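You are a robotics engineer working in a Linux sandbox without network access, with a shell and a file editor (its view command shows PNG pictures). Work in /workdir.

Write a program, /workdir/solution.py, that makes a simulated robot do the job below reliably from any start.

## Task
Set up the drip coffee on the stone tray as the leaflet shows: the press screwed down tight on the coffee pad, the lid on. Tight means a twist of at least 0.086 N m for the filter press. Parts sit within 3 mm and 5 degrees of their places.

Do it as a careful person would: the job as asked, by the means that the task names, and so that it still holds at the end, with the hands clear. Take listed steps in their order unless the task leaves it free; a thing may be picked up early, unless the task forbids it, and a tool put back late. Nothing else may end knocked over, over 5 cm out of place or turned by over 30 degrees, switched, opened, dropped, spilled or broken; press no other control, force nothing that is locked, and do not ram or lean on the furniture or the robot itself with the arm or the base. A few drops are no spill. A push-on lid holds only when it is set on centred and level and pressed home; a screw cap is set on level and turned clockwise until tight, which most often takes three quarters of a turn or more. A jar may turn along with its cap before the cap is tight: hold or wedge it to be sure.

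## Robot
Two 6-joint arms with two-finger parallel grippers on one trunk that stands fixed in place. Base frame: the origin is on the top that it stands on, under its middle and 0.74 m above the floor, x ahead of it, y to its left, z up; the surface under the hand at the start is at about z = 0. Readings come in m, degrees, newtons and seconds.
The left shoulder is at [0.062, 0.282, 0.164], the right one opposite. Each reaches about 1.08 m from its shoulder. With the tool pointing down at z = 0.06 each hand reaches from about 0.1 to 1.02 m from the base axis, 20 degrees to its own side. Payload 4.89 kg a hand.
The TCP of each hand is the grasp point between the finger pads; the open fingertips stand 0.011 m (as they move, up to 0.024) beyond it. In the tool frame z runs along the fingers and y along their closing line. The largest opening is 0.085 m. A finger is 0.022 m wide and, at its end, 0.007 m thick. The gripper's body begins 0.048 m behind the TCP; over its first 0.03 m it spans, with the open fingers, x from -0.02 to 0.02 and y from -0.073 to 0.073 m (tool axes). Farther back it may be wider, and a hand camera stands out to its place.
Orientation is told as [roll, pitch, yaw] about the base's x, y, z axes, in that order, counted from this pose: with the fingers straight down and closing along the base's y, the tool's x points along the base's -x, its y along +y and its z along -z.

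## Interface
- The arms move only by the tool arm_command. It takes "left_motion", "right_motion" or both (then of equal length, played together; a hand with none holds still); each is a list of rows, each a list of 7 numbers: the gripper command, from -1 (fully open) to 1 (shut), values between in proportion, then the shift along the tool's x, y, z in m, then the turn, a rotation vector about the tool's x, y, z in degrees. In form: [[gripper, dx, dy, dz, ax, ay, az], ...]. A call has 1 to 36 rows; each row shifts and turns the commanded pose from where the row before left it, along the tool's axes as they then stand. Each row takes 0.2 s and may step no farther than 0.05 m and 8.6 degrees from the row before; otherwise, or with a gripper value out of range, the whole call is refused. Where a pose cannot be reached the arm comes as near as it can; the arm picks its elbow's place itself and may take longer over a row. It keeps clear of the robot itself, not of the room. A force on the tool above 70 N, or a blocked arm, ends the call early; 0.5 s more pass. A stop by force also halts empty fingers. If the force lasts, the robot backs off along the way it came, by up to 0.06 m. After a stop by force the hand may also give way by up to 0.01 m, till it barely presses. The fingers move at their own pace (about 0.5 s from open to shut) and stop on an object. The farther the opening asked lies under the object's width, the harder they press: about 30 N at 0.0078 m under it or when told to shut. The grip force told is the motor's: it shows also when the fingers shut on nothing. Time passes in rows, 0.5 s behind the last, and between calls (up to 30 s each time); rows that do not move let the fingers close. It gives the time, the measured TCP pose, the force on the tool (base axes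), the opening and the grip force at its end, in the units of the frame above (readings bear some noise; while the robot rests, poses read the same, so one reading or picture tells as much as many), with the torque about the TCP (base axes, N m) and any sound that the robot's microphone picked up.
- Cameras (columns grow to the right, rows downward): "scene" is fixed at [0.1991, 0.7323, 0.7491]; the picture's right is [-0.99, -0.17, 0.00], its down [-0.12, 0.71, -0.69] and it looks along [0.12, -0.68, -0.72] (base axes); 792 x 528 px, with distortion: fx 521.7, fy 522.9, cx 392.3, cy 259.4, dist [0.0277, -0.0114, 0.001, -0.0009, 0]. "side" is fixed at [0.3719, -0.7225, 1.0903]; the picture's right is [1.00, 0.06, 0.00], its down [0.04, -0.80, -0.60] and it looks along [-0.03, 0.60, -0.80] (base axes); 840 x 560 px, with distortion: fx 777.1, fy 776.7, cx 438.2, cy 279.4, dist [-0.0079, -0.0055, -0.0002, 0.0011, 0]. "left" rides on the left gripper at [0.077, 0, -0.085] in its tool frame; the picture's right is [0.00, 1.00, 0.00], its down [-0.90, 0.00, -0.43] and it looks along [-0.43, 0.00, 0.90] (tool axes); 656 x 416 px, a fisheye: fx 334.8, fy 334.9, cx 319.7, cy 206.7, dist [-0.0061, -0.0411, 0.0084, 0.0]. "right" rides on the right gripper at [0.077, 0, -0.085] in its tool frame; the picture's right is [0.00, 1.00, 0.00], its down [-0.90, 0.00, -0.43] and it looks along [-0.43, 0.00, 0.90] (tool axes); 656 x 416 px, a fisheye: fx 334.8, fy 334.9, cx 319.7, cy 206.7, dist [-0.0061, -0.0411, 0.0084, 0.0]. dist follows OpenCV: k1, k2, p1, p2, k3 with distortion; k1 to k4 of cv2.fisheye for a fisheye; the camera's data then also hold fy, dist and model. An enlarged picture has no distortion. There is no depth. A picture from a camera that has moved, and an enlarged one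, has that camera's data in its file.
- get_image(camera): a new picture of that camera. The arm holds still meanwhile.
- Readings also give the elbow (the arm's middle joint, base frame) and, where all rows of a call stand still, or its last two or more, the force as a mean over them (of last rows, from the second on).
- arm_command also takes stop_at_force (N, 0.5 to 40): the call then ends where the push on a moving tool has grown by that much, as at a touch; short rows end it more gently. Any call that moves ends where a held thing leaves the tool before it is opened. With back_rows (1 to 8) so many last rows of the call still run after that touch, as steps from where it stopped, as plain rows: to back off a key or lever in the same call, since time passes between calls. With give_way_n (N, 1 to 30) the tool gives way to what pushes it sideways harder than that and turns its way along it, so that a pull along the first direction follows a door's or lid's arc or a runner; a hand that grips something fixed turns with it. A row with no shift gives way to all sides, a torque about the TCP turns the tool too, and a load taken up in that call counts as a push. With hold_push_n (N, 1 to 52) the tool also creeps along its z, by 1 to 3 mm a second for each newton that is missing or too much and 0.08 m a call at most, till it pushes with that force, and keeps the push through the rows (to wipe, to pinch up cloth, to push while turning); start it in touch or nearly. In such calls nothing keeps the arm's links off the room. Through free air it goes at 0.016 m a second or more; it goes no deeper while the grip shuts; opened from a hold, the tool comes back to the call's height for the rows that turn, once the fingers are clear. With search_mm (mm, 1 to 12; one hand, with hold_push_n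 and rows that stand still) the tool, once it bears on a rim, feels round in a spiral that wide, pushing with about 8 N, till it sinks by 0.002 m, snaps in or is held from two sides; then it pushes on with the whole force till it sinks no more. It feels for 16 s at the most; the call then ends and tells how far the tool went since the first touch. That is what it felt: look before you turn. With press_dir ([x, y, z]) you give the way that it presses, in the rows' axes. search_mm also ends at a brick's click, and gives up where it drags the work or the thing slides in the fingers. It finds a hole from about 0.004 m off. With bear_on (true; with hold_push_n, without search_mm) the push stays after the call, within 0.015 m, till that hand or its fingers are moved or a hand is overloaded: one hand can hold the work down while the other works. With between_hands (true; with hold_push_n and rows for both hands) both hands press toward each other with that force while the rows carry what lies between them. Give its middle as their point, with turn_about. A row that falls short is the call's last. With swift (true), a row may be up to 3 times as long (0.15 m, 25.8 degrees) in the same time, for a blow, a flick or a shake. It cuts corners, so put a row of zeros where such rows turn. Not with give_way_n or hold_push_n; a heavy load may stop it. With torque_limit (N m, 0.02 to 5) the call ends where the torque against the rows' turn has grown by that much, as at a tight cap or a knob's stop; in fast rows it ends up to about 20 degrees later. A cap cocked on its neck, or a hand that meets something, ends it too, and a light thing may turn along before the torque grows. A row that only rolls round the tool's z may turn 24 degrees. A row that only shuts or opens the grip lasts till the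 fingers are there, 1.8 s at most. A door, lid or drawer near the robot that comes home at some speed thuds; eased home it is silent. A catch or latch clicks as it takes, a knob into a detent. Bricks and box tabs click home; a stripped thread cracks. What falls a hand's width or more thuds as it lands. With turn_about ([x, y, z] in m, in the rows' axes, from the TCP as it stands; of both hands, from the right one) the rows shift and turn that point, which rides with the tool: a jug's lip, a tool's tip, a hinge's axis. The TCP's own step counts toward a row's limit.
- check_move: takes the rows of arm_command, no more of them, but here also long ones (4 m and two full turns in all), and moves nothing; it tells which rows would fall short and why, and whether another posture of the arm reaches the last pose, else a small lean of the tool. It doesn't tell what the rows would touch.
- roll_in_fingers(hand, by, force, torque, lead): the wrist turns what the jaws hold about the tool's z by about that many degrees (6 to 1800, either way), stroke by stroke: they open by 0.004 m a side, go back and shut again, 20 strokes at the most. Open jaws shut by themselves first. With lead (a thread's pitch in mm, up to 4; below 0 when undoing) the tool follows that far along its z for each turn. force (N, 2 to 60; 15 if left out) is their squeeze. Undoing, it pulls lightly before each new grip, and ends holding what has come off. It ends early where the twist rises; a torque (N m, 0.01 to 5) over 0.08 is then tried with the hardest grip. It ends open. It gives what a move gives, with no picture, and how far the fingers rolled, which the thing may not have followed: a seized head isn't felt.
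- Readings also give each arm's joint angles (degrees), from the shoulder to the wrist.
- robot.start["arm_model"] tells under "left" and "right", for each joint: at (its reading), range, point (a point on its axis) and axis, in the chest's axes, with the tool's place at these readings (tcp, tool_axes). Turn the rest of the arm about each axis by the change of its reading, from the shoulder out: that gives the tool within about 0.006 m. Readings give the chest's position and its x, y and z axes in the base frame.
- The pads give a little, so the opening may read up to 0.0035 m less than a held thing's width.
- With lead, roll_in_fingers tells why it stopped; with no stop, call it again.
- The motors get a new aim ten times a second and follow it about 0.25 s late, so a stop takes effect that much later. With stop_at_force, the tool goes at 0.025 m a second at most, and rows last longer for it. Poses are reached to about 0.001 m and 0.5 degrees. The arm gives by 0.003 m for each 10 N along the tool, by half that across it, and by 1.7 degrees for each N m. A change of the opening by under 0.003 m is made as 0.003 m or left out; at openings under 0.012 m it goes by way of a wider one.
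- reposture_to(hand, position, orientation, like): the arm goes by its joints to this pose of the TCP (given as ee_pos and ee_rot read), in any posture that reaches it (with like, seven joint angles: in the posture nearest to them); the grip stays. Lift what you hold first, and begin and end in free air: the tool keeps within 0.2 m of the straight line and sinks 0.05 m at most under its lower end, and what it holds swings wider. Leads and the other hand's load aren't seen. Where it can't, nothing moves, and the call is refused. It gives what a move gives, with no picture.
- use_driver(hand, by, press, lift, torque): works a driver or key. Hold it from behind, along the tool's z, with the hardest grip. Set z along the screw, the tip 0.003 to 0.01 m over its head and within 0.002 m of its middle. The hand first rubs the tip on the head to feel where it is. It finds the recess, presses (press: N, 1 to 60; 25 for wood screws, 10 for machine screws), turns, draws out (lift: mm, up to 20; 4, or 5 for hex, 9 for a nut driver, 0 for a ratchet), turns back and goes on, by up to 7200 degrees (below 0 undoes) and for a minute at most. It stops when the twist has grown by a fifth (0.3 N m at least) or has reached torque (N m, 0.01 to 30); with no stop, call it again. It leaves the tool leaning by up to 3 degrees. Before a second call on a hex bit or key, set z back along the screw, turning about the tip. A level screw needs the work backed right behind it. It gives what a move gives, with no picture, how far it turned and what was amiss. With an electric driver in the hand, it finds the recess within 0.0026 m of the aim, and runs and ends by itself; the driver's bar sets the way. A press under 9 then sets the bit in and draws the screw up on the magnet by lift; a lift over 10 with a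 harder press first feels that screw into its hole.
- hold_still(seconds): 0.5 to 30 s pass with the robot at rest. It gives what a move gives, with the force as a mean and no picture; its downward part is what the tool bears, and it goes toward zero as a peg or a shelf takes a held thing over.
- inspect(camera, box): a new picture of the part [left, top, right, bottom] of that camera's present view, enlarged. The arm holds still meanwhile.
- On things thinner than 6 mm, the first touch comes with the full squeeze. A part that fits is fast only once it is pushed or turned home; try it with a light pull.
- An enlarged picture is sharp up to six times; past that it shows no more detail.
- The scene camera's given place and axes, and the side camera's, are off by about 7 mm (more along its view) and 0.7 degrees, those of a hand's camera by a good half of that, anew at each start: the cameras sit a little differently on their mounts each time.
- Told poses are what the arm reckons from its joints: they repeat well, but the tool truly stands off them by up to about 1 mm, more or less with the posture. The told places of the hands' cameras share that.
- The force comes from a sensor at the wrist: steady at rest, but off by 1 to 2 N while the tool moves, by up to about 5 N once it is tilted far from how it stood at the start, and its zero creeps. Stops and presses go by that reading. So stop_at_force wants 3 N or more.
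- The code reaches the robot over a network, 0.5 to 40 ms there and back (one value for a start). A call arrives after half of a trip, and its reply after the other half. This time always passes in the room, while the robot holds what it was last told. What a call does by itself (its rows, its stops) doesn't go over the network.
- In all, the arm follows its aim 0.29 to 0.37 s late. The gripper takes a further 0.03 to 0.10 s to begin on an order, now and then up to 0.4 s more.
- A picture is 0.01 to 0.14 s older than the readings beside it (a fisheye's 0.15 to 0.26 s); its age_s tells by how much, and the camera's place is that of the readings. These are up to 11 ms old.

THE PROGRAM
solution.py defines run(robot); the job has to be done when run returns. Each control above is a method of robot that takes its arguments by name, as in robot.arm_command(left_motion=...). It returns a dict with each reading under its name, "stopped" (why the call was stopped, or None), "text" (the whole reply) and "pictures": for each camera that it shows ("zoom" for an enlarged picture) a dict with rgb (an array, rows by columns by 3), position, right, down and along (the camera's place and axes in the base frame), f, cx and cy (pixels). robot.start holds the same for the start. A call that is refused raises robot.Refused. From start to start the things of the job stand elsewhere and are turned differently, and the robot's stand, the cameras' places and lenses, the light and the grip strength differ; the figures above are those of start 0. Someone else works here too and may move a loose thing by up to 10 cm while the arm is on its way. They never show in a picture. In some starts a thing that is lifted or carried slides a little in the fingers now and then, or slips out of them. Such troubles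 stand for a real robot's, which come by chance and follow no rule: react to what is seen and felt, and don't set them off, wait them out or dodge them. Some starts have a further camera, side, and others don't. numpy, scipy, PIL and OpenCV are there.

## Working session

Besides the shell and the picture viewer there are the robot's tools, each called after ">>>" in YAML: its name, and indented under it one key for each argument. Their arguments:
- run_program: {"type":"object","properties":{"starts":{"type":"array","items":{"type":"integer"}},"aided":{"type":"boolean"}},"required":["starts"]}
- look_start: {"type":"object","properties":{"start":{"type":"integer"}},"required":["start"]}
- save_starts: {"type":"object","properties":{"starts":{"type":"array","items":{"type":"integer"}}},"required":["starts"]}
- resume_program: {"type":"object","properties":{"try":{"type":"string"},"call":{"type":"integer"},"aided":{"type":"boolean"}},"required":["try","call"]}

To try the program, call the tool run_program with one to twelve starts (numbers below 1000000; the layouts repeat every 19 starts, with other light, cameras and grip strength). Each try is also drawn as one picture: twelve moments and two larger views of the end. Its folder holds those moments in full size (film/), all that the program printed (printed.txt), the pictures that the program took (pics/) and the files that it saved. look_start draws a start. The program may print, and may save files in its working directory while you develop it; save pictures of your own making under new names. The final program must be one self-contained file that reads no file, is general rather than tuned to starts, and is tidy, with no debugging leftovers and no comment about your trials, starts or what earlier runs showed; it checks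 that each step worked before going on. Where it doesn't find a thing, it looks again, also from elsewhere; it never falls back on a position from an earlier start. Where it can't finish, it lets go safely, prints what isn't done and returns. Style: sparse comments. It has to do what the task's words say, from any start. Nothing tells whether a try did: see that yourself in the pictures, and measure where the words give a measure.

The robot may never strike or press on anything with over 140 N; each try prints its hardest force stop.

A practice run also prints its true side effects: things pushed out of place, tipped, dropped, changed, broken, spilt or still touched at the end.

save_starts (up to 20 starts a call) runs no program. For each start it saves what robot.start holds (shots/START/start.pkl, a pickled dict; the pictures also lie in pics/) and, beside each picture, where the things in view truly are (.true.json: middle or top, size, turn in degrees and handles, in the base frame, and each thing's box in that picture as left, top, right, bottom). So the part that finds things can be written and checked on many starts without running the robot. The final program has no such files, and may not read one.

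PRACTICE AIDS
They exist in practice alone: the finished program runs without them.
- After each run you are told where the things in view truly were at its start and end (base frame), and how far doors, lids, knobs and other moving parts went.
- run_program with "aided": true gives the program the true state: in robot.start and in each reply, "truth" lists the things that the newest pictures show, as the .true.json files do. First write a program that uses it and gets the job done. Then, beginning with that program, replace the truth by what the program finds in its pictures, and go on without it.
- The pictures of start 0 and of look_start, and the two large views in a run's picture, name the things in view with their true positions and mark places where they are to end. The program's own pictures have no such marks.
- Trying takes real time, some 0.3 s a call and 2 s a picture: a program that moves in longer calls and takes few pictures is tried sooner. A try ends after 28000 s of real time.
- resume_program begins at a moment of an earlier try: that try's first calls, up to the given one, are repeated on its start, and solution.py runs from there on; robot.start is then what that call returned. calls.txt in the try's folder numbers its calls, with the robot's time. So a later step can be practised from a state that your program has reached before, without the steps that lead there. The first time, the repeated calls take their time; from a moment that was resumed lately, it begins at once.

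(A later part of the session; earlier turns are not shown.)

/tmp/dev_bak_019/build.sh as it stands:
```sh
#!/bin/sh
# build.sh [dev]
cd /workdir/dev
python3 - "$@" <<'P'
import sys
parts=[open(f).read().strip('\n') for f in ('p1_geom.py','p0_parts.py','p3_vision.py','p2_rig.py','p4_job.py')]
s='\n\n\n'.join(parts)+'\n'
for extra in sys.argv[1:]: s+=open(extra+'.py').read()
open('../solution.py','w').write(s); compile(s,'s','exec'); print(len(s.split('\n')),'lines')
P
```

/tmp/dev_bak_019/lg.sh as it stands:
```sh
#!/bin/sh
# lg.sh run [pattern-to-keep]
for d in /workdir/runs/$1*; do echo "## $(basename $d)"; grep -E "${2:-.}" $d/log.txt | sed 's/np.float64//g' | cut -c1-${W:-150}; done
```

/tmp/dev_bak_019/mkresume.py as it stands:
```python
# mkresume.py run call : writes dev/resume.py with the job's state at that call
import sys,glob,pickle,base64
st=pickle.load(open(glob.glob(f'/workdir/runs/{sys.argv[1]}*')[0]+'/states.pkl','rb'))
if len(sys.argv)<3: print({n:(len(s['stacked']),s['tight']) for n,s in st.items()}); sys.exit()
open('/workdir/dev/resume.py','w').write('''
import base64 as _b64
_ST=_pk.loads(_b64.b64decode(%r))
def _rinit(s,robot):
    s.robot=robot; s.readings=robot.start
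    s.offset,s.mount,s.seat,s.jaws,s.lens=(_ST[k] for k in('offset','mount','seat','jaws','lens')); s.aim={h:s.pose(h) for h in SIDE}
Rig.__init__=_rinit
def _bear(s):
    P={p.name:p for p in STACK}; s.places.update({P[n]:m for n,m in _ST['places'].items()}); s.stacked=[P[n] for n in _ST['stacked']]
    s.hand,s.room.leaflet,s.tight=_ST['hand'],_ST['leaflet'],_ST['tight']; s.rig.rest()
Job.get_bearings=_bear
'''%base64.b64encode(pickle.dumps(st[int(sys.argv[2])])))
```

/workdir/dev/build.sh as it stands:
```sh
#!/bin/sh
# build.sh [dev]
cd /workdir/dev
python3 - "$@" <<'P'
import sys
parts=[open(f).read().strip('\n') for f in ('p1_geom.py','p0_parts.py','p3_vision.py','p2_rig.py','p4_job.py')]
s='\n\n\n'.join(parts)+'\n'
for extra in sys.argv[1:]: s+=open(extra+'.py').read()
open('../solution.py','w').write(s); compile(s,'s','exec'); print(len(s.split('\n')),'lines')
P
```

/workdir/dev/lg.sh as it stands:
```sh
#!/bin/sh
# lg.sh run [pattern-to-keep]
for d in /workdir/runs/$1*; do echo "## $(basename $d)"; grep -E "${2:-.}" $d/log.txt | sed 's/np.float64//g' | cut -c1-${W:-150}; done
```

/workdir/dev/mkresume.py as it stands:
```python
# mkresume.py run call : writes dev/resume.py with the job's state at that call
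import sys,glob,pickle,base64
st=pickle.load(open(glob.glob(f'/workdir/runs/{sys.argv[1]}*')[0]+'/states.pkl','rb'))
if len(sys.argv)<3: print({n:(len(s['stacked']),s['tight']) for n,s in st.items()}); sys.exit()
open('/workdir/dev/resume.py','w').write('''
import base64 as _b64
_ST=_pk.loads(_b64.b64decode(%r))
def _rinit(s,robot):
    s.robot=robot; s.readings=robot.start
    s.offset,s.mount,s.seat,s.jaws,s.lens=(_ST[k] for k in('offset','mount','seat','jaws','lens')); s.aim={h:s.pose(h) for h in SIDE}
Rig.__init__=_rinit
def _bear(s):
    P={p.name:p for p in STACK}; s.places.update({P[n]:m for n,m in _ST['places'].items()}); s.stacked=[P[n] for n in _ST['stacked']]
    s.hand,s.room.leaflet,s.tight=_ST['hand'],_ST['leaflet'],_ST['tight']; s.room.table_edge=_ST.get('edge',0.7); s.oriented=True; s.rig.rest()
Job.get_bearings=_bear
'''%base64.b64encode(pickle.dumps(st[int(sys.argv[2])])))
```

>>> run_program:
  starts: [367]
  aided: true

```text
start 367: the program ran to its end; ended at 734 s after 503 calls; force stops 0; side effects: none; picture: runs/042_start367/film.png
truly, at the start (base frame, m): stone tray middle [0.391, 0.293, 0.01], turned -152.0 degrees; warming bowl middle [0.116, 0.201, 0.025], turned 47.0 degrees; coffee glass middle [0.448, -0.025, 0.043], turned -70.0 degrees; filter plate middle [0.425, 0.487, 0.009], turned -61.0 degrees; filter chamber middle [0.315, -0.239, 0.029], turned -94.0 degrees; coffee pad middle [0.221, 0.389, 0.007], turned 177.0 degrees; filter lid middle [0.335, 0.084, 0.019], turned -167.0 degrees; filter press middle [0.232, 0.127, 0.023], turned -5.0 degrees; leaflet middle [0.649, 0.105, 0.133], turned -89.0 degrees
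truly, at the end (base frame, m): stone tray middle [0.391, 0.293, 0.01], turned -152.0 degrees; warming bowl middle [0.391, 0.292, 0.039], turned 75.0 degrees; coffee glass middle [0.391, 0.292, 0.068], turned -43.0 degrees; filter plate middle [0.391, 0.292, 0.112], turned -95.0 degrees; filter chamber middle [0.39, 0.293, 0.134], turned 28.0 degrees; coffee pad middle [0.39, 0.292, 0.122], turned 166.0 degrees; filter lid middle [0.391, 0.293, 0.175], turned -137.0 degrees; filter press middle [0.39, 0.293, 0.152], turned -16.0 degrees
the part slipped out of the left hand
no hand can get at the press
the drip coffee is set up
```

```bash
cd /workdir && W=170 dev/lg.sh 042 | sed -n '20,110p'; cat dev/debug.py | cut -c1-220
```

```text
[ 88  123.5]      plate (426.0 486.0 0.0 y0.0 t0.0) true(425 487 0 y-61 t0)
[ 88  123.5]      chamber (316.0 -238.0 0.0 y0.0 t0.0) true(315 -239 0 y-94 t0)
[ 88  123.5]      pad (222.0 388.0 0.0 y0.0 t0.0) true(221 389 0 y177 t0)
[ 88  123.5]      press (232.0 126.0 0.0 y0.0 t0.0) true(232 127 0 y-5 t0)
[ 88  123.5]      lid (334.0 84.0 0.0 y0.0 t0.0) true(335 84 0 y-167 t0)
[ 88  123.5] ==== add bowl
[ 88  123.5] grasps bowl 75 left (166.6 202.0 57.8 y90.0 t9.0) 
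[ 93  134.8] look approach l bowl (116.9 202.5 0.2 y0.0 t0.1) [0.49] true(116 201 0 y47 t0)
[ 93  134.8] grasps bowl 75 left (167.6 202.5 58.0 y90.0 t9.0) 
[ 98  140.9] look take_hold l bowl (117.0 202.2 0.2 y0.0 t0.2) [0.46] true(116 201 0 y47 t0)
[100  143.1] grip l 0.0000 -> 0.0043 F38.6 f[-0.6 -0.8  0.3] 
[104  148.5] look check_load l bowl (116.6 202.6 106.6 y-0.1 t1.5) [0.39] true(117 202 105 y47 t1)
[110  156.8] look set_down l tray (390.8 293.1 -0.6 y28.5 t0.1) [0.99] true(391 293 0 y-152 t0)
[113  160.6] look check_load l bowl (390.9 292.6 32.0 y28.5 t0.5) [0.42] true(391 292 32 y75 t0)
[115  165.1]    STOP row 13 (left hand): touch [(13, 0.0746, [0.3, -0.4, -1.2], 0.0043)]
[116  166.2]    MOVED arm_command warming bowl [390, 292, 42] -> [391, 292, 39] t 0 y 75.0
[121  170.7] look look_down l bowl (390.8 292.5 13.9 y28.5 t0.1) [0.41] true(391 292 14 y75 t0)
[121  170.7] fault bowl 0.22 target (390.8 293.2 13.4 y28.5 t0.0) 
[121  170.7] ==== add glass
[121  170.7] grasps glass 46 left (448.0 -24.0 77.8 y75.0 t0.0) 
[126  176.6] look approach l glass (448.0 -24.4 -0.1 y-0.0 t0.1) [0.7] true(448 -25 0 y-70 t0)
[126  176.6] grasps glass 46 left (448.0 -24.6 77.7 y75.0 t0.0) 
[131  182.5] look take_hold l glass (448.4 -24.7 -0.2 y-0.0 t0.2) [0.64] true(448 -25 0 y-70 t0)
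[133  185.4] grip l 0.0530 -> 0.0613 F41.3 f[ 0.1 -0.2  0.9] 
[137  190.8] look check_load l glass (448.6 -25.2 110.6 y0.0 t0.5) [0.58] true(448 -26 111 y-71 t0)
[142  199.2] look set_down l bowl (391.0 292.8 14.0 y28.5 t0.3) [0.45] true(391 292 14 y75 t0)
[142  199.2] fault bowl 0.19 target (390.8 293.2 13.4 y28.5 t0.0) 
[145  202.5] look check_load l glass (391.0 293.0 75.1 y28.2 t0.1) [0.56] true(391 293 75 y-43 t0)
[147  208.7]    STOP row 19 (left hand): touch [(19, 0.0962, [-0.6, -0.1, 0.9], 0.0613)]
[153  214.4] look look_down l glass (391.4 293.2 24.9 y28.5 t0.1) [0.73] true(391 292 25 y-42 t0)
[153  214.4] fault glass 0.22 target (390.8 293.0 25.0 y28.5 t0.0) 
[153  214.4] ==== add plate
[153  214.4] grasps plate 45 left (397.0 457.0 35.1 y135.0 t0.0) 
[158  219.4] look approach l plate (425.3 487.0 -0.3 y-0.0 t0.1) [0.86] true(425 487 0 y-61 t0)
[158  219.4] grasps plate 46 left (396.3 458.0 34.8 y135.0 t0.0) 
[163  226.8] look take_hold l plate (425.4 487.0 -0.3 y-0.0 t0.0) [0.67] true(425 487 0 y-61 t0)
[165  229.1] grip l 0.0000 -> 0.0035 F37.9 f[ 0.3 -0.7  1. ] 
[169  234.5] look check_load l plate (426.3 486.1 105.3 y-0.0 t0.3) [0.7] true(426 486 105 y-63 t0)
[173  238.8] look set_down l glass (391.0 293.0 25.0 y28.5 t0.1) [0.75] true(391 292 25 y-42 t0)
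[173  238.8] fault glass 0.09 target (390.8 293.0 25.0 y28.5 t0.0) 
[176  242.5] look check_load l plate (391.8 293.0 122.3 y-31.5 t0.3) [0.69] true(391 293 122 y-94 t0)
[179  249.4] grip l 0.0090 -> 0.0100 F0.0 f[-0.3 -0.8  0.7] 
[184  253.6] look look_down l plate (390.8 292.7 103.0 y28.5 t0.1) [0.8] true(390 292 103 y-94 t0)
[184  253.6] fault plate 0.13 target (390.9 293.0 103.0 y28.5 t0.0) 
[184  253.6] ==== add chamber
[188  259.2] check_tray (390.8 293.2 -0.6 y27.5 t0.0)true(391 293 0 y-152 t0) 
[188  259.2] grasps chamber 20 left (316.0 -238.0 53.1 y0.0 t0.0) 
[193  266.8] look approach l chamber (315.4 -237.8 0.1 y85.5 t0.3) [0.78] true(315 -239 0 y-94 t0)
[193  266.8] grasps chamber 19 left (315.6 -238.0 53.1 y-94.5 t0.0) 
[197  272.0] look approach l chamber (315.7 -238.0 -0.3 y85.5 t0.3) [0.76] true(315 -239 0 y-94 t0)
[197  272.0] grasps chamber 19 left (315.6 -238.3 52.8 y-94.5 t0.0) 
[202  278.2] look take_hold l chamber (315.1 -237.7 -0.4 y85.6 t0.2) [0.76] true(315 -239 0 y-94 t0)
[204  280.4] grip l 0.0500 -> 0.0591 F34.5 f[-0.7 -0.1  1.8] 
[208  285.9] look check_load l chamber (314.8 -237.6 104.7 y85.5 t0.1) [0.74] true(314 -238 105 y-94 t0)
[210  289.8]    STOP row 13 (left hand): the held thing left the tool [(35, 0.1999, [-0.1, -0.9, 0.0], 0.05)]
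[210  289.8]    SOUND ['heard: thud']
[210  289.8] bring TROUBLE the part slipped out of the left hand
[210  289.8] set_down TROUBLE the part slipped out of the left hand
[211  291.3] is_empty True 0.05 0.0 
[214  295.8] recover  
[214  295.8] ==== add chamber
[218  300.2] check_tray (390.8 293.2 -0.6 y28.0 t0.0)true(391 293 0 y-152 t0) 
[234  321.8]    likely 4 fallen 0.25 (435.3 -39.4 40.3 y99.6 t105.9) 0.25 (440.7 -38.1 31.8 y88.9 t92.1)
[234  321.8]    likely 4 standing 1.00 (440.7 -68.1 0.2 y-86.6 t0.2) 0.99 (440.7 -68.1 0.2 y-84.3 t0.2)
[234  321.8]    likely 4 standing 1.00 (440.7 -68.1 0.2 y-77.6 t0.3) 1.00 (440.7 -68.1 0.2 y-87.0 t0.2)
[234  321.8] examine chamber lead (455.6 -28.7 0.0 y0.0 t0.0) -> (440.7 -68.3 0.2 y-77.6 t0.0) true(440 -69 0 y-36 t0)
[234  321.8] search  cpu7.2
[234  321.8] grasps chamber 19 left (440.7 -68.3 53.3 y102.4 t0.0) 
[239  332.5] look approach l chamber (440.6 -68.8 -0.0 y-36.2 t0.2) [0.76] true(440 -69 0 y-36 t0)
[239  332.5] grasps chamber 19 left (440.6 -68.5 53.1 y-36.2 t0.0) 
[243  339.0] look approach l chamber (440.6 -68.4 -0.3 y-35.9 t0.3) [0.76] true(440 -69 0 y-36 t0)
[243  339.0] grasps chamber 19 left (440.8 -68.6 52.8 y-35.9 t0.0) 
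[248  345.2] look take_hold l chamber (440.7 -68.7 -0.2 y-35.9 t0.2) [0.77] true(440 -69 0 y-36 t0)
[250  347.4] grip l 0.0500 -> 0.0591 F33.8 f[0.6 0.2 1.7] 
[254  352.8] look check_load l chamber (441.4 -68.3 104.7 y-36.0 t0.5) [0.71] true(441 -69 105 y-36 t0)
[258  360.0] look set_down l plate (390.8 293.1 102.9 y28.5 t0.2) [0.76] true(390 292 103 y-94 t0)
[258  360.0] fault plate 0.05 target (390.9 293.0 103.0 y28.0 t0.0) 
[261  363.6] look check_load l chamber (391.2 292.5 133.2 y28.2 t0.1) [0.73] true(391 292 133 y29 t0)
[263  368.9]    STOP row 15 (left hand): touch [(15, 0.158, [0.0, -0.7, 0.2], 0.0591)]
[269  374.4] look look_down l chamber (390.8 292.8 105.1 y28.3 t0.3) [0.74] true(391 292 105 y29 t0)
[269  374.4] fault chamber 0.13 target (390.8 293.1 104.9 y28.0 t0.0) 
[269  374.4] ==== add pad
[269  374.4] grasps pad 19 right (222.0 388.0 28.0 y45.0 t0.0) 
[272  379.9]    check: right hand would fall short: row 19 (row 19: the arm would meet the robot's body; short by 0.011 m and 0.0 degrees; no clear posture reaches the la
[273  379.9]    check: right hand would fall short: row 19 (row 19: the arm would meet the robot's body; short by 0.011 m and 0.0 degrees; no clear posture reaches the la
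[274  379.9]    check: right hand would fall short: row 19 (row 19: the arm would meet the robot's body; short by 0.011 m and 0.0 degrees; no clear posture reaches the la
[274  379.9] bring no way right (222.0 388.0 130.0 y45.0 t0.0) 
[280  393.9] look approach r pad (221.3 389.1 0.4 y-0.0 t0.2) [0.8] true(221 389 0 y177 t0)
[280  393.9] grasps pad 19 right (221.3 389.0 28.4 y120.0 t0.0) 
[285  401.1] look take_hold r pad (221.1 388.7 0.1 y-0.0 t0.2) [0.81] true(221 389 0 y177 t0)
[287  403.2] grip r 0.0470 -> 0.0508 F20.0 f[0.  0.5 0.6] 


# ================= dev only =================
import sys, re as _re, pickle as _pk, time as _time, traceback as _tb, warnings as _w
np.set_printoptions(precision=4,suppress=True,linewidth=200)
_NAMES=dict(zip(STACK,['stone tray','warming bowl','coffee glass','filter plate','filter chamber','coffee pad','filter press','filter lid']))
_S=dict(truth={},t=0,n=0,log=None,rec=[],pic=0,states={})
def _log(*a):
    print(f"[{_S['n']:3d} {_S['t']:6.1f}]",*a,file=_S['log'],flush=True)
def _p(P): return 'None' if P is None else '(%.1f %.1f %.1f y%.1f t%.1f)'%(*(P[:3,3]*1000),yaw_of(P),tilt_of(P))
def _true(part):
    t=_S['truth'].get(_NAMES[part])
    return '' if not t else 'true(%.0f %.0f %.0f y%.0f t%s)'%(t['centre'][0]*1000,t['centre'][1]*1000,t['foot_top_z'][0]*1000,t['yaw'],t.get('tilt'))
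class _Robot:
    def __init__(s,r): s._r=r; s.start=r.start; s.Refused=r.Refused
    def __getattr__(s,n):
        f=getattr(s._r,n)
        def g(**k):
            _S['n']+=1; o=f(**k); _S['t']=o.get('time_s',_S['t'])
            for t in o.get('truth') or []:
                old=_S['truth'].get(t['name']); _S['truth'][t['name']]=t; job=_S.get('job')
                if old and job and not any(l and _NAMES[l[0]]==t['name'] for l in job.planner.load.values()) and (np.abs(np.subtract(old['centre'],t['centre'])).max()>0.0015 or abs((old.get('tilt') or 0)-(t.get('tilt') o
                    _log('   MOVED',n,t['name'],[round(1000*x) for x in old['centre']],'->',[round(1000*x) for x in t['centre']],'t',t.get('tilt'),'y',t.get('yaw'))
            if n in('get_image','inspect'): _S['pic']=_S['n']
            if o.get('stopped'): _log('   STOP',o['stopped'].split(';')[0].replace('stopped in ','').replace('the force on the tool changed by as much as was asked','touch')[:90],[(len(k[h+'_motion']),o[h+'_ee_pos'][2],o
            if n=='check_move' and 'fall short' in o['text']: _log('   check:',o['text'][:200].replace('\n',' '))
            for l in o.get('text','').split('\n'):
                if n!='check_move' and l and not _re.match(r'(time_s|left_|right_|chest|stops so|stopped in|(left|right) joints allow|heard)',l):
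                    key=_re.sub(r'[-0-9.]+','#',l)[:40]
                    if 'lean' in l or 'touch' in l: print('TEXT',_S['n'],l)
                    if key not in _S.setdefault('keys',set()) or 'lean' in l: _S['keys'].add(key); _log('   TEXT',n,l[:200])
            for w in('click','crack','thud','snap'):
                if w in o.get('text',''): _log('   SOUND',[l for l in o['text'].split('\n') if w in l])
            if n=='hold_still' and sys._getframe(2).f_code.co_name=='turn_press': _log('   rest',[(o[h+'_torque'][2],o[h+'_wrist_force']) for h in SIDE])
            return o
        return g
def _dump(v): return dict(pic=v.pic,tool=v.tool,mount=v.mount.copy(),seat=v.seat,lens={k:x for k,x in v.lens.items() if k!='rgb'})
_pic=Rig.picture
def _picture(s,h,pts=None):
    v=_pic(s,h,pts); v.pic=_S['pic']; _S['view']=v; return v
Rig.picture=_picture
_meas=Job.measure
def _measd(s,part,guess,*a,**k):
    _S['shares']=[]; t0=_time.process_time(); r=_meas(s,part,guess,*a,**k); hand=s.hand
    who=sys._getframe(1).f_code.co_name; who=sys._getframe(2).f_code.co_name if who=='look' else who
    _S['rec'].append(dict(kind=who,part=part.name,view=_dump(_S['view']),guess=guess,pose=r,truth=dict(_S['truth']),opening=s.rig.opening(hand),args=a))
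    _log(f"look {who}",hand[0],part.name,_p(r),_S['shares'],_true(part)); return r
Job.measure=_measd
def _state(s):
    r=s.rig
    _S['states'][_S['n']]=dict(offset={h:m.copy() for h,m in r.offset.items()},mount={h:m.copy() for h,m in r.mount.items()},seat=r.seat,jaws=dict(r.jaws),lens={h:{k:(x[...,:0] if k=='rgb' else x) for k,x in l.items()} f
        places={p.name:m.copy() for p,m in s.places.items()},stacked=[p.name for p in s.stacked],hand=s.hand,leaflet=s.room.leaflet,tight=s.tight,edge=s.room.table_edge)
    _pk.dump(_S['states'],open('states.pkl','wb')); _pk.dump(_S['rec'],open('rec.pkl','wb'))
def _mark(name):
    f=getattr(Job,name)
    def g(s,*a): _S['job']=s; _state(s); _log('====',name,a[0].name if a else ''); return f(s,*a)
    setattr(Job,name,g)
_mark('add'); _mark('screw_press'); _mark('straighten')
_loc=locate
def locate(*a,**k):
    r=_loc(*a,**k); _S.setdefault('shares',[]).append(round(float(r[1]),2)); return r
_mf=mount_from
def mount_from(s):
    r=_mf(s); _log('mount',step_between(np.eye(4),r[0]),r[1],'miss %.2f'%(r[2]*1000),len(s),_true(TRAY)); return r
_sp=Job.spot_parts
def _spot(s,views,parts):
    r=_sp(s,views,parts); _S['rec'].append(dict(kind='survey',views=[_dump(v) for v in views],parts=[p.name for p in parts],truth=dict(_S['truth']),leaflet=s.room.leaflet))
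    _log('spot',len(views),'views; leaflet',_p(s.room.leaflet),'edge %.3f'%s.room.table_edge)
    for p in parts: _log('    ',p.name,_p(s.places[p]) if p in r else None,_true(p))
    return r
Job.spot_parts=_spot
def _trace(cls,name,fmt=lambda s,a,r:''):
    f=getattr(cls,name)
    def g(s,*a,**k):
        t0=_time.process_time()
        try: r=f(s,*a,**k)
        except Trouble as e: _log(name,'TROUBLE',e); raise
        m=fmt(s,a,r)
        dt=_time.process_time()-t0
        if m is not None: _log(name,m,'cpu%.1f'%dt if dt>3 else '')
        return r
    setattr(cls,name,g)
_trace(Rig,'is_empty',lambda s,a,r:f'{r} {s.opening(a[0])} {s.read(a[0],"grip_force")}')
_trace(Job,'fault',lambda s,a,r:f'{a[0].name} {r:.2f} target {_p(s.target(a[0]))}')
_trace(Job,'grasps',lambda s,a,r:f'{a[0].name} {len(r)} '+(f'{r[0][0]} {_p(r[0][2]@DOWN)}' if r else ''))
_trace(Job,'holds',lambda s,a,r:f'{len(r)} '+(f'{r[0][0]} z={r[0][1][:3,2]} x={r[0][1][:3,0]} low {r[0][2]}' if r else ''))
_trace(Job,'check_tray',lambda s,a,r:_p(s.places[TRAY])+_true(TRAY))
for _n in('search','recover','put_aside','screw_press','turn_press','stand_up'): _trace(Job,_n)
_trace(Job,'hoists',lambda s,a,r:f'{a[0].name} {len(r)} '+(f'{r[0][0]} z={r[0][1][:3,2]} x={r[0][1][:3,0]}' if r else ''))
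_lp=likely_poses
def likely_poses(views,shape,*a):
    r=_lp(views,shape,*a); _S['views']=views; _log('   likely',len(views),'fallen' if shape.wall is not None else 'standing',*['%.2f %s'%(s,_p(p)) for s,p in r[:2]]); return r
_ex=Job.examine
def _examine(s,part,lead):
    _S['views']=[]; r=_ex(s,part,lead); _log('examine',part.name,'lead',_p(lead),'->',_p(r),_true(part))
    _S['rec'].append(dict(kind='examine',part=part.name,views=[_dump(v) for v in _S['views']],lead=lead,result=r,truth=dict(_S['truth']),leaflet=s.room.leaflet,places={p.name:m.copy() for p,m in s.places.items()},stacked
Job.examine=_examine
_send=Rig.send
def _sendd(s,h,poses,*a,**k):
    r=_send(s,h,poses,*a,**k)
    if r=='it fell short': _log('   SHORT',len(poses),_p(poses[-1]@DOWN),_p(s.pose(h)@DOWN),s.readings['text'][:700].replace('\n',' | '))
    return r
Rig.send=_sendd
for _n in('pick_up','set_down','straighten'): _trace(Job,_n,lambda s,a,r:None)
_trace(Planner,'bring',lambda s,a,r:None if r else f'no way {a[0]} {_p(a[1]@DOWN)}')
_trace(Rig,'grip',lambda s,a,r:f'{a[0][0]} {a[1]:.4f} -> {r:.4f} F{s.read(a[0],"grip_force")} f{s.read(a[0],"wrist_force")}' if a[1]<r-0.0007 else None)
_run=run
def run(robot):
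    _S['log']=open('log.txt','w')
    for t in robot.start.get('truth') or []: _S['truth'][t['name']]=t
    try: _run(_Robot(robot))
    except Exception: _log(_tb.format_exc()); print(_tb.format_exc()[-900:])
    _log('end cpu',_time.process_time()); _pk.dump(_S['rec'],open('rec.pkl','wb'))
```

View /workdir/runs/042_start367/film.png

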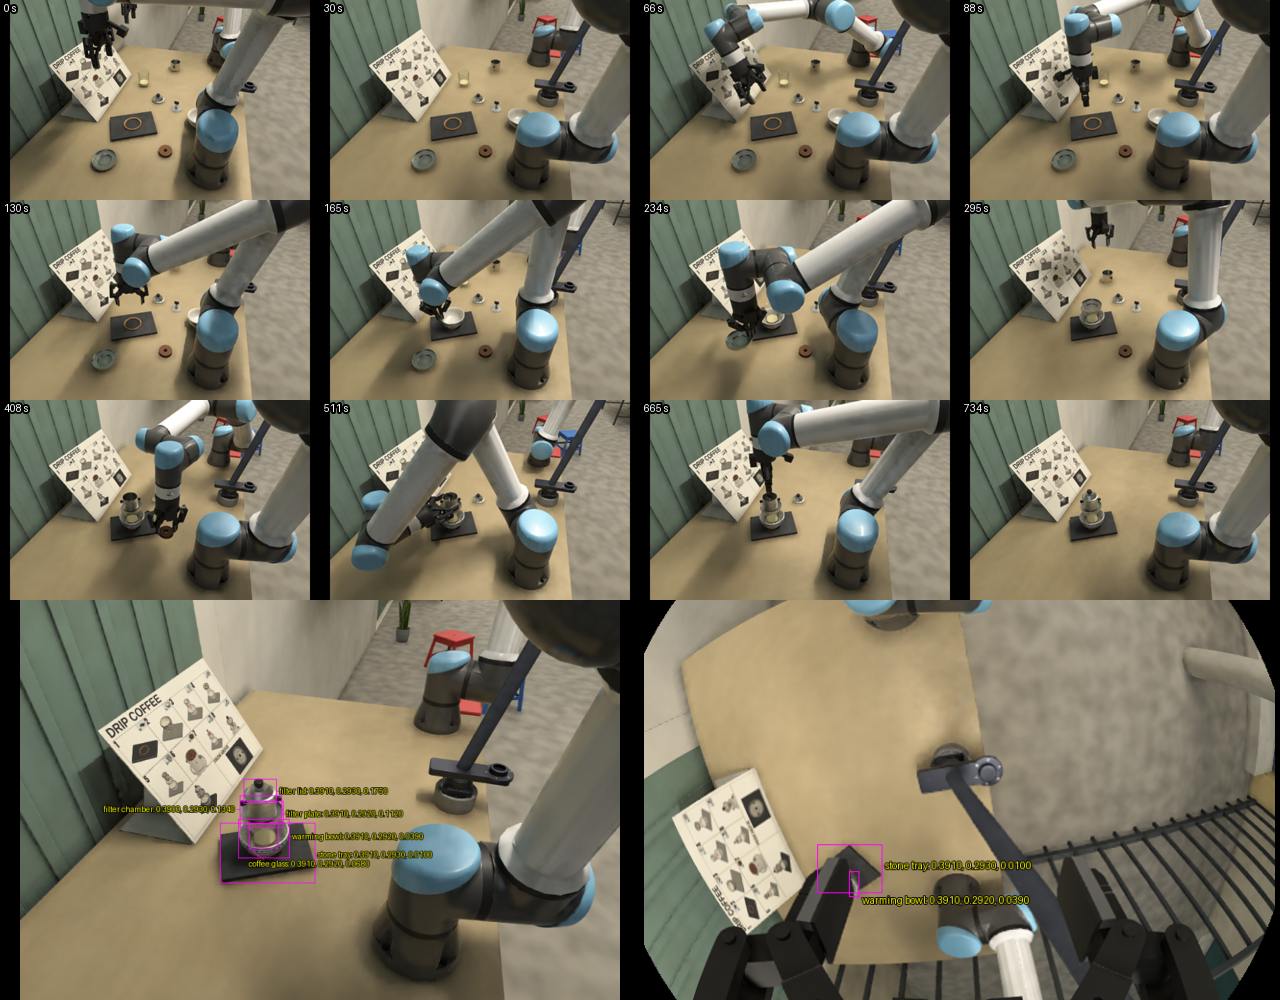

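```bash
cd /workdir && python3 dev/mkresume.py 042 && python3 dev/mkresume.py 042 214 && dev/build.sh debug resume
```

```text
{88: (1, False), 121: (2, False), 153: (3, False), 184: (4, False), 214: (4, False), 269: (5, False), 307: (6, False), 339: (7, False), 367: (7, False), 436: (7, True), 463: (7, True)}
1801 lines
```

>>> resume_program:
  try: "runs/041_start367"
  call: 213
  aided: true

```text
start 367: the program ran to its end; ended at 1385 s after 597 calls; force stops 0; side effects: none; picture: runs/043_start367/film.png
truly, at the start (base frame, m): stone tray middle [0.391, 0.293, 0.01], turned -152.0 degrees; warming bowl middle [0.116, 0.201, 0.025], turned 47.0 degrees; coffee glass middle [0.448, -0.025, 0.043], turned -70.0 degrees; filter plate middle [0.425, 0.487, 0.009], turned -61.0 degrees; filter chamber middle [0.315, -0.239, 0.029], turned -94.0 degrees; coffee pad middle [0.221, 0.389, 0.007], turned 177.0 degrees; filter lid middle [0.335, 0.084, 0.019], turned -167.0 degrees; filter press middle [0.232, 0.127, 0.023], turned -5.0 degrees; leaflet middle [0.649, 0.105, 0.133], turned -89.0 degrees
truly, at the end (base frame, m): stone tray middle [0.391, 0.293, 0.01], turned -152.0 degrees; warming bowl middle [0.391, 0.293, 0.039], turned 75.0 degrees; coffee glass middle [0.39, 0.293, 0.068], turned -51.0 degrees; filter plate middle [0.39, 0.293, 0.112], turned -104.0 degrees; filter chamber middle [0.391, 0.293, 0.134], turned 28.0 degrees; coffee pad middle [0.391, 0.293, 0.122], turned 168.0 degrees; filter lid middle [0.391, 0.294, 0.175], turned -139.0 degrees; filter press middle [0.391, 0.293, 0.152], turned -17.0 degrees
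the part slipped out of the left hand
the part slipped out of the left hand
no hand can get at the press
the drip coffee is set up
```

```bash
cd /workdir && W=150 dev/lg.sh 043 'examine|hoists|stand_up|put_aside|MOVED|STOP|TROUBLE|====|rest|holds|SOUND|no way|grip' | head -90
```

```text
## 043_start367
[  1  298.9] ==== add chamber
[ 26  331.0] examine chamber lead (455.6 -28.7 0.0 y0.0 t0.0) -> None true(216 -363 -19 y-63 t90)
[ 54  379.0] examine chamber lead (342.4 246.3 37.9 y118.1 t118.8) -> None true(216 -363 -19 y-63 t90)
[ 71  419.6] examine chamber lead (539.7 20.1 45.2 y0.9 t70.2) -> None true(216 -363 -19 y-63 t90)
[ 75  448.6] bring no way left (200.2 370.5 211.1 y-23.8 t16.0) 
[ 87  467.5] examine chamber lead (248.4 348.3 -6.0 y122.1 t2.8) -> None true(216 -363 -19 y-63 t90)
[103  495.9] examine chamber lead (380.0 376.5 -1.7 y93.8 t7.3) -> None true(216 -363 -19 y-63 t90)
[103  495.9] bring no way left (606.1 19.2 220.4 y-163.1 t16.0) 
[119  533.5] examine chamber lead (542.5 3.1 7.0 y4.3 t28.9) -> None true(216 -363 -19 y-63 t90)
[135  570.1] examine chamber lead (283.7 109.2 17.1 y-158.7 t20.3) -> None true(216 -363 -19 y-63 t90)
[185  662.0] examine chamber lead (538.0 21.3 42.7 y1.1 t68.8) -> None true(216 -363 -19 y-63 t90)
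[202  701.2] examine chamber lead (337.5 242.0 47.0 y119.1 t105.0) -> None true(216 -363 -19 y-63 t90)
[211  731.5] bring no way right (173.2 -376.7 230.3 y13.0 t16.0) 
[224  754.6] examine chamber lead (225.4 -366.6 13.3 y136.8 t4.3) -> (241.6 -348.8 30.3 y26.8 t90.5) true(216 -363 -19 y-63 t90)
[224  754.6] hoists chamber 5 left z=[-0.3054 -0.154  -0.9397] x=[ 0.839   0.4232 -0.342 ] 
[233  786.5] grip l 0.0510 -> 0.0597 F41.2 f[-0.4  0.1  3.5] 
[234  788.6]    STOP row 9 (left hand): the held thing left the tool [(25, 0.0758, [0.2, -0.4, 0.1], 0.0508)]
[234  788.6] stand_up TROUBLE the part slipped out of the left hand
[234  788.6] pick_up TROUBLE the part slipped out of the left hand
[238  799.4] ==== add chamber
[242  806.6] bring no way left (288.9 -368.3 217.1 y158.0 t16.0) 
[250  818.0] bring no way left (221.3 -397.0 217.1 y68.0 t16.0) 
[258  826.5] examine chamber lead (240.8 -348.8 0.0 y0.0 t0.0) -> (251.5 -343.8 0.5 y-65.4 t0.0) true(251 -345 0 y-21 t0)
[274  852.5] grip l 0.0500 -> 0.0591 F36.0 f[ 0.2 -0.1  0. ] 
[276  855.9]    STOP row 6 (left hand): the held thing left the tool [(10, 0.1229, [0.4, 0.5, 0.1], 0.0497)]
[276  855.9] pick_up TROUBLE the part slipped out of the left hand
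[280  864.9] ==== add chamber
[284  871.9] bring no way left (299.8 -362.9 217.1 y158.8 t16.0) 
[292  883.2] bring no way left (232.6 -392.6 217.1 y68.8 t16.0) 
[300  891.6] examine chamber lead (251.4 -344.2 0.0 y0.0 t0.0) -> (257.3 -303.7 29.4 y83.3 t89.5) true(259 -276 -9 y-6 t90)
[300  891.6] hoists chamber 26 right z=[-0.0665 -0.5697 -0.8192] x=[-0.095  -0.8136  0.5736] 
[309  922.6] grip r 0.0510 -> 0.0583 F40.9 f[ 0.8 -1.1  0.7] 
[315  943.2]    STOP row 32 (right hand): touch [(32, 0.067, [-2.2, 5.2, 1.7], 0.0583)]
[317  946.8] put_aside  
[317  946.8] stand_up  
[334  971.6] examine chamber lead (199.6 -39.9 0.0 y0.0 t0.0) -> (199.2 -39.4 0.6 y-111.5 t0.0) true(199 -40 0 y17 t0)
[349  997.2] grip r 0.0500 -> 0.0591 F41.5 f[ 1.2  0.6 -0.3] 
[362 1019.5]    STOP row 15 (right hand): touch [(15, 0.1581, [1.2, 0.6, 0.3], 0.0591)]
[368 1025.0] ==== add pad
[381 1041.4] grip r 0.0470 -> 0.0508 F19.9 f[ 1.4  0.4 -0.2] 
[397 1064.3]    MOVED arm_command coffee pad [391, 292, 165] -> [391, 292, 123] t 0 y 168.0
[402 1068.7] ==== add press
[413 1082.4] grip r 0.0000 -> 0.0067 F41.4 f[0.9 0.6 0. ] 
[427 1103.9]    STOP row 18 (right hand): touch [(18, 0.1902, [1.1, 0.5, 0.2], 0.0067)]
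[433 1109.7] ==== screw_press 
[436 1111.0] holds 11 left z=[-0.5042 -0.8636 -0.    ] x=[-0. -0.  1.] low 0 
[444 1131.3] grip l 0.0500 -> 0.0583 F41.0 f[ 2.2  0.4 -2.1] 
[447 1131.3] bring no way right (427.2 344.0 261.4 y55.3 t0.0) 
[447 1131.3] bring no way right (380.7 354.0 261.4 y100.3 t0.0) 
[455 1142.6] bring no way right (392.1 291.9 234.7 y168.6 t0.0) 
[455 1142.6] turn_press TROUBLE no hand can get at the press
[460 1157.1] screw_press TROUBLE no hand can get at the press
[463 1164.2] ==== screw_press 
[469 1177.0] holds 11 right z=[ 0.8511  0.4467 -0.2756] x=[-0.2441 -0.1281 -0.9613] low -45 
[475 1189.3] grip r 0.0500 -> 0.0591 F33.7 f[-0.4  6.   0.4] 
[484 1202.3] grip l 0.0000 -> 0.0067 F41.6 f[-0.5 -2.9  1. ] 
[490 1210.9] grip l 0.0000 -> 0.0067 F41.7 f[-1.8 -0.9  0.1] 
[496 1221.2] grip l 0.0000 -> 0.0067 F41.8 f[-0.8 -0.1  0.8] 
[502 1231.2] grip l 0.0000 -> 0.0067 F42.0 f[-1.2 -2.   1. ] 
[508 1241.3] grip l 0.0000 -> 0.0067 F41.3 f[-0.9 -1.2  1.1] 
[514 1252.2] grip l 0.0000 -> 0.0067 F41.9 f[-1.5 -1.5  0.4] 
[520 1262.3] grip l 0.0000 -> 0.0067 F41.4 f[-0.7 -1.3  0.3] 
[522 1266.5]    STOP row 14 (left hand): the torque grew by the amount asked [(15, 0.1892, [-0.6, 0.5, 1.0], 0.0073)]
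[524 1268.6]    rest [(0.15, [-0.3, 0.2, -0.7]), (-0.92, [0.4, 6.1, 0.3])]
[526 1270.7]    rest [(0.27, [-0.4, 0.6, -0.1]), (-1.04, [0.2, 5.7, 0.0])]
[532 1283.7] ==== straighten 
[551 1313.0] grip l 0.0500 -> 0.0591 F35.4 f[-0.6  0.8  0.8] 
[552 1320.9]    MOVED arm_command filter chamber [393, 293, 134] -> [391, 295, 134] t 0 y 28.0
[552 1320.9]    MOVED arm_command coffee pad [393, 292, 122] -> [391, 294, 122] t 0 y 168.0
[552 1320.9]    MOVED arm_command filter press [393, 293, 152] -> [391, 295, 152] t 0 y -17.0
[553 1328.8]    MOVED arm_command filter chamber [391, 295, 134] -> [391, 293, 134] t 0 y 28.0
[553 1328.8]    MOVED arm_command coffee pad [391, 294, 122] -> [391, 292, 122] t 0 y 168.0
[553 1328.8]    MOVED arm_command filter press [391, 295, 152] -> [391, 293, 152] t 0 y -17.0
[560 1336.6] ==== add lid
[571 1349.9] grip l 0.0000 -> 0.0175 F42.2 f[-0.2  0.8  1.7] 
[586 1371.8]    STOP row 16 (left hand): touch [(16, 0.2074, [-0.3, 0.7, 1.2], 0.0175)]
```

View /workdir/runs/043_start367/film.png

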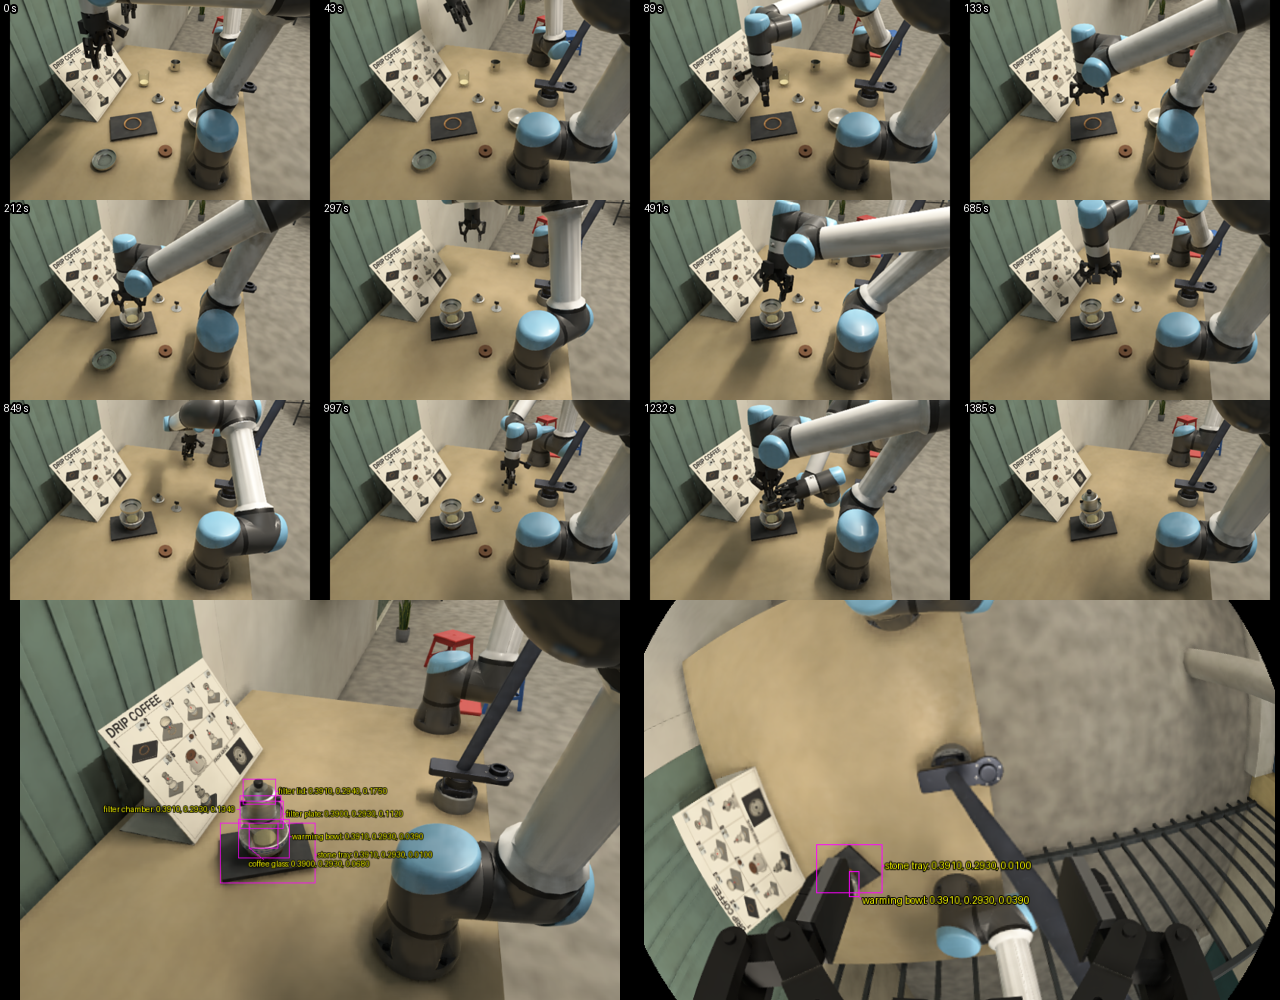

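```bash
cd /workdir && rm -f dev/resume.py && dev/build.sh && diff solution.py dev/sol_v3.py; cp solution.py dev/sol_v4.py; awk 'length>120' solution.py | wc -l
```

```text
1677 lines
1442c1442
<         for hand, lean, camera in product(SIDE, (45, 35, 25, 12, 0, -10, -20), (0, 180)):
---
>         for hand, lean, camera in product(SIDE, (45, 35, 25, 12, 0), (0, 180)):
0
```

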